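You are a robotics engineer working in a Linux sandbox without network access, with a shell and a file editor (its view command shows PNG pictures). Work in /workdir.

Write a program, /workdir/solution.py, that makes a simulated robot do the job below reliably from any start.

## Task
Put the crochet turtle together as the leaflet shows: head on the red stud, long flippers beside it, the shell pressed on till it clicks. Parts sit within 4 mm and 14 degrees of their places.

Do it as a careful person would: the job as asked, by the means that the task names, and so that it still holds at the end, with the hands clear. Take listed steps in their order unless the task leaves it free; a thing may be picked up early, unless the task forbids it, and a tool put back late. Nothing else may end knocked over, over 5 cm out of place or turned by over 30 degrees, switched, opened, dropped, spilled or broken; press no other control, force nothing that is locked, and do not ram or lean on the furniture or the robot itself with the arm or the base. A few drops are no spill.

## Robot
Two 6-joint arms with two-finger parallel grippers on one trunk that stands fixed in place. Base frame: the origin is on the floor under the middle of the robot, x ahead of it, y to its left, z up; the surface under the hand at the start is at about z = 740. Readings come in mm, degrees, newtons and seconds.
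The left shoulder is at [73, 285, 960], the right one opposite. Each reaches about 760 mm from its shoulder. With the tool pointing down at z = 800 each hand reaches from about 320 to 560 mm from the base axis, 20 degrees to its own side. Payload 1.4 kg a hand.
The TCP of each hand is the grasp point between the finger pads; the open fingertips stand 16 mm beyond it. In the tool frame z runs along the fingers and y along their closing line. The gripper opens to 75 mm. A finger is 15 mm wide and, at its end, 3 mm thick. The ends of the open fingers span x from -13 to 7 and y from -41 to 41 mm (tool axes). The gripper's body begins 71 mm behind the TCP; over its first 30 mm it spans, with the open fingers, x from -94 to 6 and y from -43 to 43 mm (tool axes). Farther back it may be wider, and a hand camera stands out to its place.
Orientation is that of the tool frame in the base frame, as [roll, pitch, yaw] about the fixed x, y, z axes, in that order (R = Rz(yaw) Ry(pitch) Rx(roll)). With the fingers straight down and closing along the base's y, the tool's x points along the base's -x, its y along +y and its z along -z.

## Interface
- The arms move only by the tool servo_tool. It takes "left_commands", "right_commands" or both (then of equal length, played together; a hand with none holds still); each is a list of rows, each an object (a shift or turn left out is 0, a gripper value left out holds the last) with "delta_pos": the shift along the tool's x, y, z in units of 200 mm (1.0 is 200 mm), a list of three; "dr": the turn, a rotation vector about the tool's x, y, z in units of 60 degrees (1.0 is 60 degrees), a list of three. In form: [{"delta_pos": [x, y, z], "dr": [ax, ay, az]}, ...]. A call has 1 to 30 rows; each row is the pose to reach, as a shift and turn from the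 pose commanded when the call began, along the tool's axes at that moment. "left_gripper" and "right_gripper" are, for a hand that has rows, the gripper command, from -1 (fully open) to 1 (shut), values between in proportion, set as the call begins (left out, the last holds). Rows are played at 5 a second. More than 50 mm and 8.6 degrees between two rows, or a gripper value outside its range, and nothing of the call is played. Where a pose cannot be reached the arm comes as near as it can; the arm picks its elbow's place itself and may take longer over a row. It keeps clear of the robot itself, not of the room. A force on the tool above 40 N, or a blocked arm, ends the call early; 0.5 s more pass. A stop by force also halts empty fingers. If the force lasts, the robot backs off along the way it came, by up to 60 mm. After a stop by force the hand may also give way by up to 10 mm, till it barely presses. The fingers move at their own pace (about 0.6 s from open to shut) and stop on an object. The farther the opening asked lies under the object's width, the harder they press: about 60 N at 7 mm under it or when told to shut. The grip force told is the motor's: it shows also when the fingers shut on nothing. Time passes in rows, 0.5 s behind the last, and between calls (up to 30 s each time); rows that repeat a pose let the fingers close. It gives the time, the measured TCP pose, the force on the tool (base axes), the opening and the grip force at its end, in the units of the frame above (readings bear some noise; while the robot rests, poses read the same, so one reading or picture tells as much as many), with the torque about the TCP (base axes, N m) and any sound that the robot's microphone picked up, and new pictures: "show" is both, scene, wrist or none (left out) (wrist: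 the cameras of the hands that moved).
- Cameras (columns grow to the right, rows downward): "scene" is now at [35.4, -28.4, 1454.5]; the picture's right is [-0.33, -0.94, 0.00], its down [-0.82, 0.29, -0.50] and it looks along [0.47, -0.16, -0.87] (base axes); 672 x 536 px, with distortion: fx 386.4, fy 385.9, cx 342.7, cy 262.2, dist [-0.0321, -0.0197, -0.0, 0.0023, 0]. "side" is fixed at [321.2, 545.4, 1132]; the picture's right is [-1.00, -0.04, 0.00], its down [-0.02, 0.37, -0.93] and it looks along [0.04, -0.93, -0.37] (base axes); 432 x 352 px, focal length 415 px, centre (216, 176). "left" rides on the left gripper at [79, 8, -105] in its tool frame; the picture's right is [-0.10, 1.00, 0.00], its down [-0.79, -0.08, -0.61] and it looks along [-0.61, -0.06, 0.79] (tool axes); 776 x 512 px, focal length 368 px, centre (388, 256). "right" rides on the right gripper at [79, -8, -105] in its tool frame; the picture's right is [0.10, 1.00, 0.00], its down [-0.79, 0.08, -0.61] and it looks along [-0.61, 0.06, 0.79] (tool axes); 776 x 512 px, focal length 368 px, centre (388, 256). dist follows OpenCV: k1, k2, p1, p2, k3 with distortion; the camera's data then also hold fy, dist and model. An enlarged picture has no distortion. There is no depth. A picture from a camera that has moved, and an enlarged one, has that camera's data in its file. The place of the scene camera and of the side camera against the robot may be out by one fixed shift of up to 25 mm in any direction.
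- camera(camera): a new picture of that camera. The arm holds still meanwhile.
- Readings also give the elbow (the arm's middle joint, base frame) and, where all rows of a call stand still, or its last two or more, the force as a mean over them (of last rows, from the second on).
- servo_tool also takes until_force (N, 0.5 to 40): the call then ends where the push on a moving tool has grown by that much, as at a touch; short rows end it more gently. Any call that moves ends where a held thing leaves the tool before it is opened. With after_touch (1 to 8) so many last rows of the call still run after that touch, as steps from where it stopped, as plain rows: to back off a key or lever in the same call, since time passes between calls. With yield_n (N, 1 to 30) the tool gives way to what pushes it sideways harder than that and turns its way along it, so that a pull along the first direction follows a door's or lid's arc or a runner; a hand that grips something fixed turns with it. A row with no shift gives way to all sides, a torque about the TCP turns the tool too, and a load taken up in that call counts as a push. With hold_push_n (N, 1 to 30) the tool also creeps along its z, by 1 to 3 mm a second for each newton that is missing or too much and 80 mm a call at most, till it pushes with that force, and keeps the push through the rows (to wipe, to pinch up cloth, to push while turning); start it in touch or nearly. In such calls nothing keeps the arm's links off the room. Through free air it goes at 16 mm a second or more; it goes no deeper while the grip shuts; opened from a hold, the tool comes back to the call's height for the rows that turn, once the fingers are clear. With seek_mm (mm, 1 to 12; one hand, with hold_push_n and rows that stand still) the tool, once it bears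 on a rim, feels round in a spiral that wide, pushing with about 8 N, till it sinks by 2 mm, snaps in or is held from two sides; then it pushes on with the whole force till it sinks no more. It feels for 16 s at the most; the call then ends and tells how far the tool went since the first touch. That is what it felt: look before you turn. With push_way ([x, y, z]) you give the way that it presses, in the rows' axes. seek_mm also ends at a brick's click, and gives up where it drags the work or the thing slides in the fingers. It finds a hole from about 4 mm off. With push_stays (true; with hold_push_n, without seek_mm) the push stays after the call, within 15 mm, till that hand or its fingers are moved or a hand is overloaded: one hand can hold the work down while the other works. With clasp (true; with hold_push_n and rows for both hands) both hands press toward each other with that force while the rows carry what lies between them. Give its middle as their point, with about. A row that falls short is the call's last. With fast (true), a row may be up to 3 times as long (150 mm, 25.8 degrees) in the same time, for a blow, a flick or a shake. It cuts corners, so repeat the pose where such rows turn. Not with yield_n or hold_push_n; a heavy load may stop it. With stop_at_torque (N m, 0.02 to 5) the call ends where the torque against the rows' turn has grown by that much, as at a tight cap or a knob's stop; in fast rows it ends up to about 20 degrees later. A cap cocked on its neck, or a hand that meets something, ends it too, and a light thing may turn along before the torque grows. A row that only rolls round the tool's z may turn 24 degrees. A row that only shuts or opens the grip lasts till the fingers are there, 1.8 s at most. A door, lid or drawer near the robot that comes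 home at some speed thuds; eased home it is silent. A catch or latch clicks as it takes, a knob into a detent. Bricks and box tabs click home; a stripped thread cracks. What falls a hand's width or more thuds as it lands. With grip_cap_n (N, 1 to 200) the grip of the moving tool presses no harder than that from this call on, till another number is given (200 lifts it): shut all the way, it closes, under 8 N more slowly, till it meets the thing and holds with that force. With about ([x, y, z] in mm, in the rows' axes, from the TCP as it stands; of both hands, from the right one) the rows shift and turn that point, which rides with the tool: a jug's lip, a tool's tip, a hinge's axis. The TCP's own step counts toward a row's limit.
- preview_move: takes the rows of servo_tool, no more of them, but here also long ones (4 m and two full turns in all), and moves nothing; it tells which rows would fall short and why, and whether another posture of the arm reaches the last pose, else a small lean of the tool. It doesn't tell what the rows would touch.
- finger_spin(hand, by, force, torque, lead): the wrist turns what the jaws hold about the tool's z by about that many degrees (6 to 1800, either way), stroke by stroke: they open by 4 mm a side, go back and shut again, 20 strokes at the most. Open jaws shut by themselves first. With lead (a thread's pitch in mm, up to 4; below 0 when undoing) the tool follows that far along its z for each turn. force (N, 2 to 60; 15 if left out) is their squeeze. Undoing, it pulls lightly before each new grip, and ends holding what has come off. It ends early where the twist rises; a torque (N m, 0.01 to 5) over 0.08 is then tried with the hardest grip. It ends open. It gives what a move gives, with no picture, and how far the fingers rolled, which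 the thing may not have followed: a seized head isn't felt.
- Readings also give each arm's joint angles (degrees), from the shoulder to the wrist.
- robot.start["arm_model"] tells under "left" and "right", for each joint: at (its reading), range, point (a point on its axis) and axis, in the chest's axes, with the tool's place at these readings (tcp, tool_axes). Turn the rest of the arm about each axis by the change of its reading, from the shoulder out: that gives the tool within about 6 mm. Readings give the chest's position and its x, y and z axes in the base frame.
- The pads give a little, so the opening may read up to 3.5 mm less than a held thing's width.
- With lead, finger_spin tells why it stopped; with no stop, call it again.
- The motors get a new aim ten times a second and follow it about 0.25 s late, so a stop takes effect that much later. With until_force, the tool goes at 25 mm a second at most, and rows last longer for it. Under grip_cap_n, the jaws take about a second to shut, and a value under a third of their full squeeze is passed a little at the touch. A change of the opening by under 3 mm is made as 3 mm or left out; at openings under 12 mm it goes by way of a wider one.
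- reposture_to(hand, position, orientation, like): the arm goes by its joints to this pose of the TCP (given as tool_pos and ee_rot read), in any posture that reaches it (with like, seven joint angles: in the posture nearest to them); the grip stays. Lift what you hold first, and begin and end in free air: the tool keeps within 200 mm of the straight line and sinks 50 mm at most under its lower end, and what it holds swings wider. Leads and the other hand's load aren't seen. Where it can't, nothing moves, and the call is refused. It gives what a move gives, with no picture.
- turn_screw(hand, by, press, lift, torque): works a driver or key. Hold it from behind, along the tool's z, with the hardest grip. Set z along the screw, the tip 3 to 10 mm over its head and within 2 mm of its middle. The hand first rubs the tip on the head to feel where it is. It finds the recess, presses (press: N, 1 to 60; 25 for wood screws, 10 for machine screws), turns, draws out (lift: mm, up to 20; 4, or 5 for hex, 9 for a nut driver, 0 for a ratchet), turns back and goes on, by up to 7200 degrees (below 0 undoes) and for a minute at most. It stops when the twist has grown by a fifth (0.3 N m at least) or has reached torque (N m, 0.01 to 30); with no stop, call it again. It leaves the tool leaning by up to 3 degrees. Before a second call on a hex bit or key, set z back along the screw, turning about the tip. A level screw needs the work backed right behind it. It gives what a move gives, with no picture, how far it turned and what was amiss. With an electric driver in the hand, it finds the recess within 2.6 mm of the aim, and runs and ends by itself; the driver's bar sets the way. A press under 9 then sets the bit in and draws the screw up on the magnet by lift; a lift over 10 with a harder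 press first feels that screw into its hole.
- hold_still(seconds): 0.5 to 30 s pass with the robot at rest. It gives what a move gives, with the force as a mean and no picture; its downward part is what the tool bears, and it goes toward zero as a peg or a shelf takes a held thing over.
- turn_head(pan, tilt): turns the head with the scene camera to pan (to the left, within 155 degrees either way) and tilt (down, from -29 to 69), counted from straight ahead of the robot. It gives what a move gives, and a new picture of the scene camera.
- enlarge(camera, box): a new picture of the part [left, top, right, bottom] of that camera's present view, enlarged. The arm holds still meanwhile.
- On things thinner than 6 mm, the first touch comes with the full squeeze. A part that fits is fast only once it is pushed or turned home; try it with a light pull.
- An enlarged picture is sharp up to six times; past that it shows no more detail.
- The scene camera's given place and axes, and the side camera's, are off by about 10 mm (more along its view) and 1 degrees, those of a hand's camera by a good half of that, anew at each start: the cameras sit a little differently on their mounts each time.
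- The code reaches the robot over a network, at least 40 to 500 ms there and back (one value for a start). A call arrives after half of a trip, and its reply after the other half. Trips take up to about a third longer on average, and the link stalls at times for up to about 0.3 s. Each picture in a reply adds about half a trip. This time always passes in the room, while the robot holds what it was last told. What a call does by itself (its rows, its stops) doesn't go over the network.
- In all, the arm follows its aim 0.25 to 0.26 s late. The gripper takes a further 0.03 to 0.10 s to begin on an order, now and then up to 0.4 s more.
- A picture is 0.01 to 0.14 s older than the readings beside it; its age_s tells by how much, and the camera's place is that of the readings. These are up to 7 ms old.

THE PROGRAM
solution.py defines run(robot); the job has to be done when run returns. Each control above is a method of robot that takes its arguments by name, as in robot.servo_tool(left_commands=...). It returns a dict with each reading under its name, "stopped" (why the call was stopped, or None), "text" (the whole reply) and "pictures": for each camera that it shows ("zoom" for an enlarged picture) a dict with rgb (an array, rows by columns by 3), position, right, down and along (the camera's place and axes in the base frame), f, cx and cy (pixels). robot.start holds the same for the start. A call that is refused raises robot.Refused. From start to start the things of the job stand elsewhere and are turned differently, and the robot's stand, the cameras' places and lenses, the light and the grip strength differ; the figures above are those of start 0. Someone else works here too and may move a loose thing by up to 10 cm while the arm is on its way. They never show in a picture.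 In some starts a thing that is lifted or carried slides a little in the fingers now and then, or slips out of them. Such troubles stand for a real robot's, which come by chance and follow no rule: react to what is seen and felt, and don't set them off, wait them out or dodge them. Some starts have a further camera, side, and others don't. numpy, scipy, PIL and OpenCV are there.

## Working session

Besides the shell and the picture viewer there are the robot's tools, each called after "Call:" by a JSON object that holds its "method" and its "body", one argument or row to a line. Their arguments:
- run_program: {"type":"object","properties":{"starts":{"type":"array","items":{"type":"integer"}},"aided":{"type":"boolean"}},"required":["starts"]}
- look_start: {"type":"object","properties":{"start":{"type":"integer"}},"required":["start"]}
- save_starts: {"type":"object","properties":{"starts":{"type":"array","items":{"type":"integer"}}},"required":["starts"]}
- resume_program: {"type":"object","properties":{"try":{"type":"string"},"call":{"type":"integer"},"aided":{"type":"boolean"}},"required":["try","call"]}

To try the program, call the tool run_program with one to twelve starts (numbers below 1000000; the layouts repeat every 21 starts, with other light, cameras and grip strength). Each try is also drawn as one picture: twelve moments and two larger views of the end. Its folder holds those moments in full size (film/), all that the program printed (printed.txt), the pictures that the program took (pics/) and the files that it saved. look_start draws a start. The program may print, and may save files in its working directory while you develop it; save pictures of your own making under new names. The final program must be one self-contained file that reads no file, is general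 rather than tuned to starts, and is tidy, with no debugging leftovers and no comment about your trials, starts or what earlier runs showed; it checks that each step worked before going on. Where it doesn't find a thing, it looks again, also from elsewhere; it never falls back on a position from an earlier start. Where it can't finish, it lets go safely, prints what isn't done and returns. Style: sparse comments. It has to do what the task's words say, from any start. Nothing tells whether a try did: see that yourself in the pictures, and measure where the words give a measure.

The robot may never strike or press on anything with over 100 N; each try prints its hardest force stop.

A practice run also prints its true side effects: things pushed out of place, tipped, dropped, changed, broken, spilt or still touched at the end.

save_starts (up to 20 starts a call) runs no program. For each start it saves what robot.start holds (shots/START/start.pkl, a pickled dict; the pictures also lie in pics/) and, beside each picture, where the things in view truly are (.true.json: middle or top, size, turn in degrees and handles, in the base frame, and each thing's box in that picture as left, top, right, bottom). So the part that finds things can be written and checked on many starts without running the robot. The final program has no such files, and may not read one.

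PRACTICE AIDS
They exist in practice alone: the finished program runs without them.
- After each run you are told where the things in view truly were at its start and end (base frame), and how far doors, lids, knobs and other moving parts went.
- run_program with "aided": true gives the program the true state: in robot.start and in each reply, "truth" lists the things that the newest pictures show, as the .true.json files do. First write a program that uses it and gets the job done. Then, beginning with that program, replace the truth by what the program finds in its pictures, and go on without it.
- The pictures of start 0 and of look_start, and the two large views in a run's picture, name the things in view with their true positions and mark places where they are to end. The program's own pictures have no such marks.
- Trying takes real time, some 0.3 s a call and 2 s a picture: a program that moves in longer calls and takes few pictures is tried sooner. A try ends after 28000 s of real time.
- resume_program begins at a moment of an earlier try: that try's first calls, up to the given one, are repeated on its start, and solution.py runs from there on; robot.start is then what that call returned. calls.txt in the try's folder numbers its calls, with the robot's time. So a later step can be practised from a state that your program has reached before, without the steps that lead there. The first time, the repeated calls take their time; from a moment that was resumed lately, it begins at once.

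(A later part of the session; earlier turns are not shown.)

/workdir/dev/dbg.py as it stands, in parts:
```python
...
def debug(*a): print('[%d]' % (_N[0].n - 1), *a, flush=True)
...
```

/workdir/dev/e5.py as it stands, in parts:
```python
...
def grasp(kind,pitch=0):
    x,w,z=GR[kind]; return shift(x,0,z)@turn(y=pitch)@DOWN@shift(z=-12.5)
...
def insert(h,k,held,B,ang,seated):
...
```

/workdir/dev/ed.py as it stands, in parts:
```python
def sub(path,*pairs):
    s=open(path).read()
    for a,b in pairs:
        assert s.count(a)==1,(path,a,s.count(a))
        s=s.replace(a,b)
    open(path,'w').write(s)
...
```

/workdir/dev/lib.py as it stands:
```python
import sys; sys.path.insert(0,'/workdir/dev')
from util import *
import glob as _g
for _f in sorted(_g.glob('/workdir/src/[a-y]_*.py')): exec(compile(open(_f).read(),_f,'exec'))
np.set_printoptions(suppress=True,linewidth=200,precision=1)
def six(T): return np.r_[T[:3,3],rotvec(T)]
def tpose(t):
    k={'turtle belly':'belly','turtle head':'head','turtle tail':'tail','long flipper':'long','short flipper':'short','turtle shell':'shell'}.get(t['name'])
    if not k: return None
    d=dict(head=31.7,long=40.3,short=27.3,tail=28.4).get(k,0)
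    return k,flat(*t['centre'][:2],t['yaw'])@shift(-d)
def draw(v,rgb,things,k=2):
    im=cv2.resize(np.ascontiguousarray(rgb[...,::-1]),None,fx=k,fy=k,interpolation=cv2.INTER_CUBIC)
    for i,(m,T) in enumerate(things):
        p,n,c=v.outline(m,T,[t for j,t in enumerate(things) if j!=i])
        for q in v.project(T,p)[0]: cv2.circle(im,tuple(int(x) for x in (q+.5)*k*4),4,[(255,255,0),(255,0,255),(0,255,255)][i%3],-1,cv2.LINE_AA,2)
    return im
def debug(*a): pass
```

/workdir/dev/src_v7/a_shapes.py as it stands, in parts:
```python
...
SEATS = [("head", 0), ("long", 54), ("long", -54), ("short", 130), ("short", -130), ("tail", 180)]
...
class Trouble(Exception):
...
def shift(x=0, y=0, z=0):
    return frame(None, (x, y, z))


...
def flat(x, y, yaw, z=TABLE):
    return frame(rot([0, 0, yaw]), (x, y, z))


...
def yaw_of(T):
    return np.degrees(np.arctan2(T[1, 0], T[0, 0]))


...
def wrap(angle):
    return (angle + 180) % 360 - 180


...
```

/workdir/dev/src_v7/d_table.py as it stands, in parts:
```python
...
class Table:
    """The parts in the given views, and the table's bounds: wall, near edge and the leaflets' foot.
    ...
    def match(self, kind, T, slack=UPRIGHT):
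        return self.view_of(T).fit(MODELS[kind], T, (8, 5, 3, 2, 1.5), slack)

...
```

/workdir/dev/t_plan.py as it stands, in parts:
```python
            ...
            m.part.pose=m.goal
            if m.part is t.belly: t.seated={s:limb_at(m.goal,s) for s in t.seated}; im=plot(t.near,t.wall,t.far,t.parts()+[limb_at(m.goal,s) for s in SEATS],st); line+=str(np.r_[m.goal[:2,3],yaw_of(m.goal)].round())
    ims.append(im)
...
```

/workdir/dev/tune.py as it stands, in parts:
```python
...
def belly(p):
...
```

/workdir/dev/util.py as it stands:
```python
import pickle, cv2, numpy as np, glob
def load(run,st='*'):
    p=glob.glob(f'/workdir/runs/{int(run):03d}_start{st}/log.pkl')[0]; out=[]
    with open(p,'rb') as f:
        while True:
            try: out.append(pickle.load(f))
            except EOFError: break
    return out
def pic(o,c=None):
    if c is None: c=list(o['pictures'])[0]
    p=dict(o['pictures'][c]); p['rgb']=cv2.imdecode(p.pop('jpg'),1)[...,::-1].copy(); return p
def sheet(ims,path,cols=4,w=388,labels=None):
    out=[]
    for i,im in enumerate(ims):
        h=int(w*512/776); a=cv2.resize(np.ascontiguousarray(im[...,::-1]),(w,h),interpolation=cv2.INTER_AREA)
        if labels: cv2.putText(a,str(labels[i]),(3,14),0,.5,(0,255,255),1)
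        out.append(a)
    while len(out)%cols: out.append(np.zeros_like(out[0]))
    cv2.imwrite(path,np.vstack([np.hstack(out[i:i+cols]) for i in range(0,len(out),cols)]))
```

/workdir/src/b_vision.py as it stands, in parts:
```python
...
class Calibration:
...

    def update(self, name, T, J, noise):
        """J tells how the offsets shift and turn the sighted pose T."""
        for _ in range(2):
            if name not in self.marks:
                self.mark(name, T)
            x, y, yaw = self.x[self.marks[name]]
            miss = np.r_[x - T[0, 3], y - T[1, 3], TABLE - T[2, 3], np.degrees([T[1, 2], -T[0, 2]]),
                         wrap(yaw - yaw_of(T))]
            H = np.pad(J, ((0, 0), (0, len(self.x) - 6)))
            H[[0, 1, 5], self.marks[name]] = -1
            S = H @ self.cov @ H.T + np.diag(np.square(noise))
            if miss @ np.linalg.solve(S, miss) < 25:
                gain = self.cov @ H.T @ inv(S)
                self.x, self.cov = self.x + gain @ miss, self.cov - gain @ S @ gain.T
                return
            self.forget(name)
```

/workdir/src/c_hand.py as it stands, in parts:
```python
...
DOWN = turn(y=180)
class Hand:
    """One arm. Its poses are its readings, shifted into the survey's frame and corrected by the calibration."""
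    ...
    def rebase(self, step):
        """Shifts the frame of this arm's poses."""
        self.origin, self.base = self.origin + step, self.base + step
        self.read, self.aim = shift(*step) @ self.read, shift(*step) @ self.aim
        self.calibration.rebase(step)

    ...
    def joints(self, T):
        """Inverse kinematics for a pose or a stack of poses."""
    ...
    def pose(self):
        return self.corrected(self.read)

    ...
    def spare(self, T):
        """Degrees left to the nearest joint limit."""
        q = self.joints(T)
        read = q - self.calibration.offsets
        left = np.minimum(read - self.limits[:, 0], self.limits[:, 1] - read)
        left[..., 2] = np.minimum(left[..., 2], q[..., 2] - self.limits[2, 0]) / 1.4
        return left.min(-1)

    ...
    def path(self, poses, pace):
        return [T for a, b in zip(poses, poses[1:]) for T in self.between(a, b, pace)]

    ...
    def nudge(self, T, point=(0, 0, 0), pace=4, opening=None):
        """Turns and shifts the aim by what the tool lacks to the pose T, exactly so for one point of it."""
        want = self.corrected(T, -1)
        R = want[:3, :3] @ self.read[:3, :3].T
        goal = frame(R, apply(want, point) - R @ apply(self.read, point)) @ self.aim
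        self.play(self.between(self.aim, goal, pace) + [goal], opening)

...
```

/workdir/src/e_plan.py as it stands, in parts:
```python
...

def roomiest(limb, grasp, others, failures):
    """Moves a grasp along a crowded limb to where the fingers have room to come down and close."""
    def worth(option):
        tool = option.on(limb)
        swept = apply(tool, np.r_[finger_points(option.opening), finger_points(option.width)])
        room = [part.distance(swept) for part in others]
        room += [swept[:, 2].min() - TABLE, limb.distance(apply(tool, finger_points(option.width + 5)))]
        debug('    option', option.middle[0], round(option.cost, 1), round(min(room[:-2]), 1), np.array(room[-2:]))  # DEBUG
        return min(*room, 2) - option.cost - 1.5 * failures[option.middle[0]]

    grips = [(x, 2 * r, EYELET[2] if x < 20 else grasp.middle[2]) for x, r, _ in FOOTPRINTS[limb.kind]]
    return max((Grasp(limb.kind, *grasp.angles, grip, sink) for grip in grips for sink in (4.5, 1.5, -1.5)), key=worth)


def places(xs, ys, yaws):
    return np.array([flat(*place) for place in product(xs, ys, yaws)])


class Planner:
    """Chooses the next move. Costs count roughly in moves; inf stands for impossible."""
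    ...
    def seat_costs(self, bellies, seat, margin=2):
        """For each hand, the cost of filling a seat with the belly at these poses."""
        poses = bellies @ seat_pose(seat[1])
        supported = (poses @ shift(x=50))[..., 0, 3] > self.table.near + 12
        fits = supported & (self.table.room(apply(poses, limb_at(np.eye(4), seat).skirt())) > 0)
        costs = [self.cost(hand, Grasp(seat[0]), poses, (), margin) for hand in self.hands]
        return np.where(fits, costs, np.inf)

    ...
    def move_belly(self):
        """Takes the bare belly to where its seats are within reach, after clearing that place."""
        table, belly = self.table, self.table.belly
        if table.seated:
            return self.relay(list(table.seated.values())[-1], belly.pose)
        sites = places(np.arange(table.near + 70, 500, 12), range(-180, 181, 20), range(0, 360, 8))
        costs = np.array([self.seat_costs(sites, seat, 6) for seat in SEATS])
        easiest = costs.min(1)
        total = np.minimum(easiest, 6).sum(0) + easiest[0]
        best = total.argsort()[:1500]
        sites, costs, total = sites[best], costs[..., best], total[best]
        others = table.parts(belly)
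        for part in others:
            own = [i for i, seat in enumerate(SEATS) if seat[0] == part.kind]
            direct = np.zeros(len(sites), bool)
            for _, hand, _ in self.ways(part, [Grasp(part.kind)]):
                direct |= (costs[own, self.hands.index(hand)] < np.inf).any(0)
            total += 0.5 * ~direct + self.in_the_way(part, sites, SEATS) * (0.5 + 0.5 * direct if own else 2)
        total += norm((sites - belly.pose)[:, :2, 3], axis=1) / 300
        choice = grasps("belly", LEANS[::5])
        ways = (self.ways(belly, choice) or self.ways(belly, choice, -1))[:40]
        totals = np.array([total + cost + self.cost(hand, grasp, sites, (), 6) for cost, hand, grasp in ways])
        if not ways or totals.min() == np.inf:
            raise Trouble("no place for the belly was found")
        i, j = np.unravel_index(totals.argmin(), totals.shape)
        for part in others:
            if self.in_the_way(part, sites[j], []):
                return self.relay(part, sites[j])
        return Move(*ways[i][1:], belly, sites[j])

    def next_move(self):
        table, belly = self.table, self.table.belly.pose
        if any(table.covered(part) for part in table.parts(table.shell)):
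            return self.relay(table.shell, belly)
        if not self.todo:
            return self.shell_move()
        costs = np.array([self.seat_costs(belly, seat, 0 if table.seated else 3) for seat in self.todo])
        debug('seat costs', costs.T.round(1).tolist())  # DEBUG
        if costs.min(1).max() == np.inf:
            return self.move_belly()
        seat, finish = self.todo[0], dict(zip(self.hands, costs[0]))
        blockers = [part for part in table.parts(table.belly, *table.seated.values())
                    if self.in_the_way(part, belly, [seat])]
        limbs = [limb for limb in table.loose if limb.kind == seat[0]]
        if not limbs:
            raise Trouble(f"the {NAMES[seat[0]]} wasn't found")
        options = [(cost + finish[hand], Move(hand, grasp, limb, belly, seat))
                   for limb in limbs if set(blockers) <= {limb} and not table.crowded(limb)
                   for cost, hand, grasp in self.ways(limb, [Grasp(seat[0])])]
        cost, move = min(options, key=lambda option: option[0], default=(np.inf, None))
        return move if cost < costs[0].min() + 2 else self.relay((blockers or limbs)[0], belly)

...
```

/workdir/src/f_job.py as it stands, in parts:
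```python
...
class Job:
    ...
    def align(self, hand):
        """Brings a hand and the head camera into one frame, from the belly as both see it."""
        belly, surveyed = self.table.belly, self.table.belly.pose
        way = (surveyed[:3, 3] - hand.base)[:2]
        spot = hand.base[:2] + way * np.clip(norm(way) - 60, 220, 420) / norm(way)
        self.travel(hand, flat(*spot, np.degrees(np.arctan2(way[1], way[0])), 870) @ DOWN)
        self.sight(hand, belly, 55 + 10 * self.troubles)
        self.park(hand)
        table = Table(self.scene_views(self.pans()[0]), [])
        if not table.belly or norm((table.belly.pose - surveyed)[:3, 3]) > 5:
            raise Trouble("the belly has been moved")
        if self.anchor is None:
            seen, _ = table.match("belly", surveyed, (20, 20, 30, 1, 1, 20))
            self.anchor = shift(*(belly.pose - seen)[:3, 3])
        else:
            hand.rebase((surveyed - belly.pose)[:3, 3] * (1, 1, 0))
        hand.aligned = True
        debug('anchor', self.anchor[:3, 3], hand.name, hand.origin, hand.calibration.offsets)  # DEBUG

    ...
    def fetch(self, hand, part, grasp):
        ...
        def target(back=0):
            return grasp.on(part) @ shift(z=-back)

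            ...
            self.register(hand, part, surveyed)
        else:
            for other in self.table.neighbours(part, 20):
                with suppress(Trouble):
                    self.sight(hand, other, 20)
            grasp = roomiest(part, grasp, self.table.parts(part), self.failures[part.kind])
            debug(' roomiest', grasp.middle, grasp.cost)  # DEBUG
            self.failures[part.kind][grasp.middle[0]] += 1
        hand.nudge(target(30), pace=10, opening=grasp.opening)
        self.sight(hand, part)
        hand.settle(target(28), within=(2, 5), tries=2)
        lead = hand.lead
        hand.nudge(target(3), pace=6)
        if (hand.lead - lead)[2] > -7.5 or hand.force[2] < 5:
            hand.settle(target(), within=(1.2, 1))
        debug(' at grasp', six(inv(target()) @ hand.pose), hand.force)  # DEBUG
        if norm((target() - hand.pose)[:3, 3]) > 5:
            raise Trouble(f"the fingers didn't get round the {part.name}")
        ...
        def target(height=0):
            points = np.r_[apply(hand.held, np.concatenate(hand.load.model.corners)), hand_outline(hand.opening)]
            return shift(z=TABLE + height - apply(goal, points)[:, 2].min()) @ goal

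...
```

```bash
cd /workdir; for d in runs/024_*; do echo "== $d"; grep -E 'Trouble|anchor|stretched|SHORT|MISSED|LOOK' $d/printed.txt | cut -c1-150; grep -E 'MOVE|register' $d/printed.txt | awk '/MOVE/{s=($NF=="None")?tolower($4):toupper($4); printf " %s:%s", substr($3,1,1), substr(s,1,3)} /register/{printf "(%s)", $4} END{print ""}'; done
```

```text
== runs/024_start41
[15] anchor [16.9 -1.2 13.1] right [0. 0. 0.] [-0.   0.3  0.  -1.6 -0.3  0. ]
[69] anchor [16.9 -1.2 13.1] left [13.7 -1.5  0. ] [-0.   0.8  0.7  2.3 -2.4 -0.9]
[168]  MISSED [0.2 0.1 0.7]
 l:sho(21) r:bel(2) r:HEA(2) r:lon(2) l:LON(6) l:lon(6) r:LON(5) r:SHO(0) l:sho(2) r:SHO(2) l:tai(3) r:TAI(2) r:SHE(1)(4)
== runs/024_start42
[12] anchor [ 15.9 -13.8 -25.7] right [0. 0. 0.] [ 0.   0.4  0.1 -1.   0.6 -0. ]
[65] anchor [ 15.9 -13.8 -25.7] left [14.2 -0.6  0. ] [-0.   0.6  0.5  1.6 -2.  -0. ]
 r:lon(4) r:bel(3) l:tai(1) r:hea(1) l:HEA(2) r:LON(1) r:lon(6) l:LON(6) l:SHO(4) r:SHO(2) l:TAI(7) r:SHE(4)(4)
== runs/024_start48
[12] anchor [ 7.7  0.7 -1.7] left [0. 0. 0.] [ 0.   0.4  0.2 -0.1  1.2 -0. ]
[41] anchor [ 7.7  0.7 -1.7] right [ 1.3 -8.6  0. ] [ 0.   0.7  0.3 -0.8  0.3 -0. ]
Trouble: the long flipper isn't where it was seen
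 l:bel(2) r:hea(11) l:HEA(2) l:LON(2) r:lon(3) l:LON(1) l:LON(1) r:SHO(5) l:SHO(1) l:TAI(1) r:she(3) l:SHE(1)(1)
== runs/024_start49
[12] anchor [ 10.9 -36.1   2.4] right [0. 0. 0.] [-0.   0.4  0.  -1.6 -0.2  0. ]
[60] anchor [ 10.9 -36.1   2.4] left [24.8  8.7  0. ] [ 0.   0.6  0.7  2.5  0.3 -0. ]
Trouble: the long flipper isn't where it was seen
 r:sho(2) r:bel(1) r:HEA(7) r:LON(4) r:LON(2) l:lon(2) l:LON(2) l:SHO(4) r:sho(6) r:SHO(1) r:tai(4) r:TAI(1) r:she(7) r:SHE(5)(2)
== runs/024_start51
[12] anchor [ 3.2  2.  17.4] right [0. 0. 0.] [ 0.   0.4  0.4  1.3  2.5 -0. ]
[67] anchor [ 3.2  2.  17.4] left [-28.3   1.6   0. ] [ 0.   0.3 -0.3 -4.7  1.  -0. ]
Trouble: the belly isn't where it was seen
 r:lon(4) r:bel(5) l:bel r:bel(7) r:hea(7) l:HEA(4) r:LON(5) r:lon(2) l:LON(2) l:SHO(5) l:sho(5) r:SHO(4) r:tai(8) l:TAI(5) r:SHE(8)(10)
== runs/024_start54
[12] anchor [-10.4  19.9   4.1] right [0. 0. 0.] [-0.   0.5  0.3  0.2 -1.4  0. ]
[19] anchor [-10.4  19.9   4.1] left [-18.1  13.9   0. ] [ 0.   0.4 -0.2 -3.3  0.  -0. ]
Trouble: the belly isn't where it was seen
 r:bel r:bel(1) r:HEA(3) r:LON(1) l:LON(12) l:sho(3) l:SHO(6) l:sho(4) r:SHO(4) l:tai(2) r:TAI(1) r:SHE(1)(4)
== runs/024_start60
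[12] anchor [ 16.2   8.1 -13. ] right [0. 0. 0.] [-0.   0.4  0.4  0.2 -2.1  0. ]
[252]  stretched [-31.7  80.5   6.5  81.2 -27.1 -58.7]
Trouble: the fingers didn't get round the short flipper
[269]  stretched [-30.8  75.1  16.5  73.3 -25.7 -52.1]
 r:tai(4) r:bel(1) r:HEA(3) l:LON(5) r:LON(4) r:sho(2) r:SHO(1) l:sho(23) l:sho(10) r:SHO(3) r:TAI(2) r:SHE(1)(3)
== runs/024_start66
[12] anchor [-18.8 -37.5  14.8] right [0. 0. 0.] [ 0.   0.5  0.2 -1.3  0.6  0. ]
[19] anchor [-18.8 -37.5  14.8] left [-0.1  5.8  0. ] [-0.   0.6  0.1 -2.  -1.   0. ]
 r:lon(2) r:bel(3) r:bel(1) r:bel(1) r:bel(1) r:bel(1) r:bel(0) r:bel(0) r:hea(4) r:HEA(6) r:LON(9) l:lon(5) r:LON(4) r:SHO(1) l:SHO(9) l:tai(6) r:TAI(2) r:SHE(1)(5)
```

```bash
cd /workdir; grep -E 'survey|seat costs|MOVE|set down|register' runs/024_start66/printed.txt | head -48 | sed -E "s/(survey \[\('belly'[^)]*\)).*/\1/" | cut -c1-170; echo; grep -E 'survey|seat costs|MOVE|Trouble' runs/024_start51/printed.txt | head -16 | sed -E "s/(survey \[\('belly'[^)]*\)).*/\1/" | cut -c1-170; sed -n '/MOVE left short/,/MOVE right/p' runs/024_start60/printed.txt | cut -c1-170 | head -30
```

```text
[7] survey [('belly', [434.0, -44.0], -27)
[14] survey [('belly', [424.0, -81.0], -28)
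[21] survey [('belly', [424.0, -81.0], -28)
[21] seat costs [[inf, inf, inf, inf, 0.1, inf], [0.6, inf, 0.0, 0.0, inf, 0.2]]
[21] MOVE right long (180, 0, 0) [259.  81.] -30 None
[23]  register right 2 [-1.9  0.4] [0. 0.] [ 0.   0.5  0.2 -1.3  0.6  0. ]
[37]  set down [ 0.2  0.4 -1.3 -0.5 -0.2 -0.1] [-0.9, -2.3, 1.4]
[43] survey [('belly', [424.0, -81.0], -28)
[43] seat costs [[inf, inf, inf, inf, 0.1, inf], [0.6, inf, 0.0, 0.0, inf, 0.2]]
[43] MOVE right belly (0, 0, 0) [ 384. -140.] -40 None
[45]  register right 3 [-0.5 -3.1] [-1.2  0.2] [-0.   0.4  0.2 -1.3  0.3 -0.1]
[58]  set down [ 0.1 -0.6 -0.6 -0.7 -0.6 -0. ] [-1.2, -0.4, 0.9]
[63] survey [('belly', [385.0, -142.0], -36)
[63] seat costs [[inf, inf, inf, inf, inf, inf], [0.0, 0.0, 0.0, 0.0, inf, 0.0]]
[63] MOVE right belly (0, 0, 0) [ 384. -140.] -40 None
[65]  register right 1 [-0.5 -1.2] [-1.5 -1.7] [-0.   0.4  0.2 -1.3  0.2 -0.2]
[78]  set down [ 0.1 -0.  -0.2 -0.  -0.3  0. ] [-0.4, 0.4, 0.0]
[83] survey [('belly', [385.0, -142.0], -37)
[83] seat costs [[inf, inf, inf, inf, inf, inf], [0.0, 0.0, 0.0, 0.0, inf, 0.0]]
[83] MOVE right belly (0, 0, 0) [ 384. -140.] -40 None
[85]  register right 1 [-0.2 -0.5] [-1.8 -2.4] [-0.   0.4  0.2 -1.3  0.2 -0.4]
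[98]  set down [-0.1 -0.5 -0.4 -0.2 -0.4  0.1] [-0.5, -0.6, 0.3]
[103] survey [('belly', [384.0, -141.0], -37)
[103] seat costs [[inf, inf, inf, inf, inf, inf], [0.0, 0.0, 0.0, 0.0, inf, 0.0]]
[103] MOVE right belly (0, 0, 0) [ 384. -140.] -40 None
[105]  register right 1 [-0.7 -0.2] [-1.9 -2.6] [-0.   0.4  0.2 -1.3  0.2 -0.4]
[118]  set down [-0.4  0.1 -0.2 -0.3 -0.2  0. ] [1.0, 0.0, 0.1]
[123] survey [('belly', [386.0, -141.0], -37)
[123] seat costs [[inf, inf, inf, inf, inf, inf], [0.0, 0.0, 0.0, 0.0, inf, 0.0]]
[123] MOVE right belly (0, 0, 0) [ 384. -140.] -40 None
[125]  register right 1 [ 0.  -0.7] [-2.3 -2.8] [-0.   0.4  0.1 -1.3  0.2 -0.4]
[139]  set down [-0.1 -0.1 -0.1 -0.3 -0.2  0. ] [0.8, -0.3, 0.2]
[144] survey [('belly', [385.0, -141.0], -37)
[144] seat costs [[inf, inf, inf, inf, inf, inf], [0.0, 0.0, 0.0, 0.0, inf, 0.0]]
[144] MOVE right belly (0, 0, 0) [ 384. -140.] -40 None
[146]  register right 0 [ 0.  -0.1] [-2.3 -3.2] [-0.   0.4  0.2 -1.3  0.2 -0.4]
[161]  set down [-0.3 -0.  -0.1 -0.1 -0.2  0.1] [0.0, 0.4, -0.6]
[166] survey [('belly', [385.0, -140.0], -37)
[166] seat costs [[inf, inf, inf, inf, inf, inf], [0.0, 0.0, 0.0, 0.0, inf, 0.0]]
[166] MOVE right belly (0, 0, 0) [ 384. -140.] -40 None
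[168]  register right 0 [-0.1  0.1] [-2.3 -3.2] [-0.   0.4  0.2 -1.3  0.2 -0.4]
[181]  set down [ 0.5  0.  -0.1 -0.1 -0.3 -0.2] [0.2, -0.6, 0.2]
[186] survey [('belly', [384.0, -140.0], -36)
[186] seat costs [[inf, inf, inf, inf, 1.1, inf], [0.0, 0.0, 0.0, 0.0, inf, 0.0]]
[186] MOVE right head (180, 0, 0) [ 309. -269.] -90 None
[188]  register right 4 [1.5 4. ] [-2.4 -3.2] [-0.   0.4  0.1 -1.3  0.2 -0.5]
[200]  set down [-0.  -1.9 -0.7  0.3 -0.1  0.1] [1.5, 0.7, 4.2]
[205] survey [('belly', [384.0, -140.0], -36)

[7] survey [('belly', [482.0, -103.0], -122)
[14] survey [('belly', [494.0, -104.0], -122)
[14] seat costs [[inf, inf, inf, inf, inf, inf], [inf, 0.0, inf, inf, 0.6, inf]]
[14] MOVE right long (180, 0, 0) [ 370. -129.] -60 None
[39] survey [('belly', [494.0, -104.0], -122)
[39] seat costs [[inf, inf, inf, inf, inf, inf], [inf, 0.0, inf, inf, 0.7, inf]]
[39] MOVE right belly (40, 0, 0) [384.  40.] 80 None
[62] survey [('belly', [377.0, 36.0], 73)
[69] survey [('belly', [377.0, 36.0], 73)
[69] seat costs [[0.0, inf, inf, 0.0, inf, 0.0], [inf, 0.3, inf, inf, 0.0, inf]]
[69] MOVE left belly (160, 0, 0) [372.  60.] 80 None
Trouble: the belly isn't where it was seen
[74] survey [('belly', [458.0, -13.0], 72)
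[74] seat costs [[0.4, inf, inf, 0.5, inf, inf], [inf, 0.6, inf, inf, 0.1, inf]]
[74] MOVE right belly (60, 0, 0) [372.  60.] 80 None
[99] survey [('belly', [370.0, 56.0], 77)
[247] MOVE left short (0, -30, 0) [422.  62.] -60 None
[247]  travel left 1 0 8
[250]  sight left short 0.77 [  9.2 -19.9  -4.8  -0.4  -0.9   4.2] z -4.8 tilt 1.0
[250]  register left 23 [-17.6  15.2] [-2.9  1.5] [-0.1  0.7 -0.2 -2.7  0.9 -0.3]
[252]  stretched [-31.7  80.5   6.5  81.2 -27.1 -58.7]
[253]  sight left short 0.81 [ 3.1 -2.3  0.3 -0.2 -0.4  0.1] z -3.6 tilt 1.6
[260]  at grasp [ 6.2 14.6 -2.8  1.1 -0.5 -0.8] [-1.7, 0.6, 0.4]
Trouble: the fingers didn't get round the short flipper
[261]  travel left 1 0 31
[265] survey [('belly', [387.0, -161.0], 126), ('shell', [487.0, -424.0], 0), ('short', [534.0, 48.0], 22), ('tail', [296.0, -13.0], 89)] [('head', 0), ('long', 54), ('lo
[265] seat costs [[inf, inf], [0.0, 0.0]]
[265] MOVE left short (0, -30, 0) [422.  62.] -60 None
[265]  travel left 1 0 11
[267]  sight left short 0.78 [ 2.6 -9.7 -3.3 -1.1 -0.4  4. ] z -3.3 tilt 1.2
[267]  register left 10 [-5.7  7.8] [-13.4  10.6] [-0.1  1.1 -1.1 -2.3  1.  -0.2]
[269]  stretched [-30.8  75.1  16.5  73.3 -25.7 -52.1]
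[270]  sight left short 0.81 [ 0.6  0.6 -0.1 -0.  -0.   0.2] z -3.1 tilt 1.1
[277]  at grasp [ 2.   1.2  1.6  0.  -0.4  0.1] [-4.3, 2.3, -0.3]
[278]  gripped 29.0 [ 1.7  0.7  1.6  0.3 -0.4 -0.2]
[280]    load 0.81 [ 0.7 -0.8 -0.8 -0.3 -0.4  2.3] 29.0
[280]  travel left 1 0 43
[283]    load 0.84 [ 0.4 -0.  -0.2 -0.  -0.1  0. ] 29.0
[285]  set down [-0.4  0.4  0.1 -0.3 -0.7  0.4] [1.1, 0.9, 0.5]
[287]  travel left 1 0 31
[290] survey [('belly', [387.0, -161.0], 126), ('shell', [487.0, -424.0], 0), ('short', [428.0, 59.0], -62), ('tail', [296.0, -13.0], 89)] [('head', 0), ('long', 54), ('l
[290] seat costs [[inf, inf], [0.0, 0.0]]
[290] MOVE right short (0, 0, 0) [ 386.9 -160.8] 126 ('short', -130)
```

```bash
cd /workdir; export OMP_NUM_THREADS=1 OPENBLAS_NUM_THREADS=1; cat > dev/t_site.py <<'E'
exec(open('/workdir/dev/lib.py').read())
import types
TB=pickle.load(open('dev/tables.pkl','rb'))
S=load(22,54)[0][3]; rb=types.SimpleNamespace(start=S); H=[Hand(rb,n) for n in('left','right')]
for r in (420,440,455,470): T=flat(60+r,300,0,870)@DOWN; print(r,H[0].joints(T),H[0].spare(T))
for st in (21,24,27,29,39):
    d=TB[st]; t=Table.__new__(Table); t.near,t.wall,t.far=d['near'],d['wall'],d['far']; t.seated={}
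    pl=Planner(t,H,defaultdict(Counter))
    sites = places(np.arange(t.near + 70, 500, 12), range(-180, 181, 20), range(0, 360, 8))
    print(st,t.near,t.wall,[(m,int((np.array([pl.seat_costs(sites,s,m) for s in SEATS]).min(1).max(0)<np.inf).sum())) for m in (0,3,6,8,10,12,14)])
E
python dev/t_site.py; for d in runs/024_*; do echo $d; grep -A2 MOVE $d/printed.txt | grep sight | grep -v shell | sed -E 's/.*sight (.)[a-z]* ([a-z]*) ([0-9.]*) \[.* ([-0-9.]+) *\] z.*/\1:\4/' | tr '\n' ' '; echo; done
```

```text
420 [-0.  47.1 49.5 83.4 -0.  -0. ] 18.50181325198902
440 [-0.  53.4 38.2 88.4 -0.  -0. ] 13.460180194779042
455 [-0.  59.4 26.9 93.7 -0.  -0. ] 5.640698904188997
470 [ -0.   73.1   0.  106.9  -0.   -0. ] -13.571428571428573
21 240.0 -582.0 [(0, 739), (3, 484), (6, 297), (8, 206), (10, 139), (12, 74), (14, 36)]
24 188.0 -488.0 [(0, 670), (3, 457), (6, 279), (8, 186), (10, 125), (12, 68), (14, 28)]
27 186.0 -484.0 [(0, 621), (3, 418), (6, 264), (8, 179), (10, 116), (12, 64), (14, 21)]
29 236.0 -484.0 [(0, 670), (3, 457), (6, 279), (8, 186), (10, 125), (12, 68), (14, 28)]
39 240.0 -582.0 [(0, 739), (3, 484), (6, 297), (8, 206), (10, 139), (12, 74), (14, 36)]
runs/024_start41
l:3.1 r:-0.4 r:0.3 r:1.1 l:3.5 l:1.5 r:-0.7 r:0.3 l:1. r:0.5 l:1.5 r:0.6 r:0.9 
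runs/024_start42
r:0.6 r:1.1 l:1.1 r:1.9 l:-1.8 r:1.2 r:2.7 l:1. l:2. r:1.5 l:0.7 r:-0. 
runs/024_start48
l:1.2 r:3. l:0.8 l:1.7 r:4.2 l:-1.1 l:0.7 r:2.4 l:0. l:0.2 l:0.3 
runs/024_start49
r:0.3 r:1. r:0.7 r:1.4 r:0.6 l:0.3 l:0.9 l:-0.1 r:-1.5 r:-0.5 r:0.6 r:1.5 r:0.3 
runs/024_start51
r:1.9 r:2. l:1.9 r:2.3 r:1.9 l:-1. r:-0.7 r:2. l:-0.4 l:-1. l:-2.3 r:0.4 r:-1.1 l:-0.7 r:-1.6 
runs/024_start54
r:-3.2 r:0.2 r:0.3 r:0.6 l:-4.8 l:-4. l:-3.7 l:-2.3 r:0.2 l:-0.6 r:-0.6 r:-0. 
runs/024_start60
r:1.5 r:1.3 r:1.7 l:3.5 r:1.4 r:0.7 r:0.4 l:4.2 l:4. r:0.8 r:0.4 r:0.3 
runs/024_start66
r:-3.3 r:-3.5 r:-3.6 r:-3.4 r:-3.6 r:-3.3 r:-3.4 r:-3.4 r:-3. r:-2.6 r:-1.7 l:-6. r:-0.4 r:0.1 l:-4.7 l:-3.9 r:-0. r:0. 
```

```bash
cd /workdir; export OMP_NUM_THREADS=1 OPENBLAS_NUM_THREADS=1; sed -i 's/failures/tries_made/g; s/tries_made/tried/g' src/e_plan.py src/f_job.py; python - <<'E'
import sys; sys.path.insert(0,'dev')
from ed import *
B,C,E,F='src/b_vision.py','src/c_hand.py','src/e_plan.py','src/f_job.py'
sub(B,('''    def update(self, name, T, J, noise):''','''    def orient(self, name, yaw, noise):
        """Takes in a thing's yaw as known from elsewhere, and returns its x and y."""
        i = self.marks[name][2]
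        gain = self.cov[i] / (self.cov[i, i] + noise ** 2)
        self.x, self.cov = self.x + gain * wrap(yaw - self.x[i]), self.cov - np.outer(gain, self.cov[i])
        return self.x[self.marks[name][:2]]

    def update(self, name, T, J, noise):'''))
sub(F,('220, 420)','220, 440)'),('< 560','< 610'),
('''        if self.anchor is None:
            seen, _ = table.match("belly", surveyed, (20, 20, 30, 1, 1, 20))
            self.anchor = shift(*(belly.pose - seen)[:3, 3])
        else:
            hand.rebase((surveyed - belly.pose)[:3, 3] * (1, 1, 0))
''','''        sighted = np.r_[hand.calibration.orient("belly", yaw_of(surveyed), 1.3), belly.pose[2, 3]]
        debug('oriented', sighted - belly.pose[:3, 3], round(wrap(yaw_of(surveyed) - yaw_of(belly.pose)), 1))  # DEBUG
        if self.anchor is None:
            self.anchor = shift(*sighted - table.match("belly", surveyed, (20, 20, 30, 1, 1, 20))[0][:3, 3])
        else:
            hand.rebase((surveyed[:3, 3] - sighted) * (1, 1, 0))
'''),
('''        hand.nudge(target(30), pace=10, opening=grasp.opening)
''','''        if hand.spare(target()) < -6:
            raise Trouble(f"the {part.name} lies too far from the {hand.name} hand")
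        hand.nudge(target(30), pace=10, opening=grasp.opening)
'''),
('''        del self.tried[move.part.kind]
''','''        if move.part is not self.table.belly:
            del self.tried[move.part.kind]
'''))
sub(E,('''        costs = np.array([self.seat_costs(belly, seat, 0 if table.seated else 3) for seat in self.todo])
''','''        margin = 0 if table.seated or self.tried["belly"] else 3
        costs = np.array([self.seat_costs(belly, seat, margin) for seat in self.todo])
'''),
('''        easiest = costs.min(1)
        total = np.minimum(easiest, 6).sum(0) + easiest[0]
''','''        easiest = costs.min(1)
        total = np.minimum(easiest, 6).sum(0) + 2 * np.minimum(easiest, 3).max(0) + easiest[0]
'''))
E
grep -n tried src/*.py; ./build.sh; sed -i "s/line+=str(np.r_\[m.goal\[:2,3\],yaw_of(m.goal)\].round())/line+=str(np.r_[m.goal[:2,3],yaw_of(m.goal)].round())+'m%d'%max(k for k in range(0,20) if max(Planner(t,H,defaultdict(Counter)).seat_costs(m.goal,s,k).min() for s in SEATS)<np.inf)/" dev/t_plan.py; (python dev/t_plan.py $(seq 21 30) > /tmp/p1.txt 2>&1 & python dev/t_plan.py $(seq 31 40) > /tmp/p2.txt 2>&1; wait); cat /tmp/p1.txt /tmp/p2.txt
```

```text
src/e_plan.py:48:def roomiest(limb, grasp, others, tried):
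src/e_plan.py:56:        return min(*room, 2) - option.cost - 1.5 * tried[option.middle[0]]
src/e_plan.py:69:    def __init__(self, table, hands, tried):
src/e_plan.py:70:        self.table, self.hands, self.tried = table, hands, tried
src/e_plan.py:81:        cost += 0.7 * self.tried[grasp.kind][hand.name, grasp.angles]
src/e_plan.py:176:        margin = 0 if table.seated or self.tried["belly"] else 3
src/f_job.py:38:        self.filled, self.redone, self.tried = [], set(), defaultdict(Counter)
src/f_job.py:201:            grasp = roomiest(part, grasp, self.table.parts(part), self.tried[part.kind])
src/f_job.py:203:            self.tried[part.kind][grasp.middle[0]] += 1
src/f_job.py:460:        move = Planner(self.table, self.hands, self.tried).next_move()
src/f_job.py:463:        self.tried[move.part.kind][move.hand.name, move.grasp.angles] += 1
src/f_job.py:474:            del self.tried[move.part.kind]
1519 solution.py
21 12 12s  r:lon r:bel[394.  40.  80.]m14 r:hea(0,) l:HEA r:LON r:lon(0,) l:LON l:SHO r:tai r:SHO l:TAI r:SHE
22 10 8s  r:sho r:bel[ 380. -120.  -32.]m13 r:HEA r:LON r:LON r:SHO l:SHO l:tai(-12,) r:TAI r:SHE
23 14 12s  r:sho l:bel[396.  40.  80.]m14 r:hea r:hea(-23,) l:hea l:HEA r:LON l:LON l:SHO l:sho r:SHO l:tai(0,) l:TAI r:SHE
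24 12 12s  r:lon r:bel[ 378. -140.  -40.]m12 r:hea r:HEA r:LON l:lon r:LON r:SHO l:SHO l:tai r:TAI r:SHE
25 11 10s  r:sho r:bel[ 380. -120.  -40.]m14 r:HEA r:LON r:LON r:SHO r:sho l:SHO l:tai(-12,) r:TAI r:SHE
26 12 10s  l:sho r:bel[392.  40.  80.]m14 r:hea l:HEA r:LON l:LON l:SHO l:sho r:SHO l:tai l:TAI r:SHE
27 11 9s  l:bel[376. 160.  48.]m7 r:hea l:HEA l:LON r:lon l:LON r:SHO l:SHO l:TAI r:she l:SHE
28 13 14s  r:sho r:bel[392. -40. -80.]m14 r:HEA l:sho(0,) r:LON l:lon(0,) l:LON l:SHO r:SHO r:tai(0,) r:TAI r:she(0,) r:SHE
29 15 18s  r:tai l:sho(0,) l:sho r:bel(0,)[390. -40. -80.]m15 r:hea r:HEA r:LON r:lon(0,) r:lon l:LON l:SHO l:sho r:SHO r:TAI r:SHE
30 13 12s  r:lon r:bel[392.  40.  80.]m14 r:hea l:HEA r:LON r:lon l:LON l:SHO l:sho r:SHO r:tai l:TAI r:SHE
31 13 14s  r:sho r:bel[ 378. -120.  -40.]m14 r:hea(0,) r:HEA r:LON r:lon r:LON r:SHO r:sho l:SHO l:tai r:TAI r:SHE
32 13 12s  r:lon r:bel[374. -40. -80.]m16 r:hea(-12,) r:HEA r:LON r:lon l:LON l:tai l:SHO l:sho(0,) r:SHO r:TAI r:SHE
33 11 8s  l:bel[396. -40. -80.]m13 r:HEA r:LON l:LON l:sho l:SHO l:sho r:SHO l:tai r:TAI r:SHE
34 10 9s  r:tai l:bel[380. -20. 104.]m13 r:HEA r:LON l:LON l:SHO r:sho r:SHO r:TAI r:SHE
35 11 11s  r:sho r:bel[ 382. -120.  136.]m14 r:hea r:HEA l:LON r:LON r:SHO l:sho r:SHO r:TAI r:SHE
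36 11 9s  l:sho r:bel[380. -20. -80.]m14 r:HEA r:LON l:LON l:SHO l:sho r:SHO l:tai(0,) r:TAI r:SHE
37 13 9s  l:bel[382. -20. -80.]m14 r:hea r:HEA l:lon r:LON r:lon l:LON l:SHO l:sho r:SHO r:tai(12,) r:TAI r:SHE
38 14 16s  l:sho l:sho r:bel(0,)[380. -20. 104.]m13 r:HEA r:LON l:lon l:LON l:SHO l:sho r:SHO l:tai(0,) r:TAI r:she(0,) r:SHE
39 13 13s  r:tai r:lon r:bel[370. -20. -80.]m13 r:HEA r:LON r:lon l:LON l:sho(-12,) l:SHO r:sho r:SHO r:TAI r:SHE
40 13 11s  r:lon r:bel(0,)[388. -40. -80.]m15 r:HEA r:LON r:lon(0,) l:LON l:sho(0,) l:SHO r:sho r:SHO l:tai r:TAI r:SHE
```

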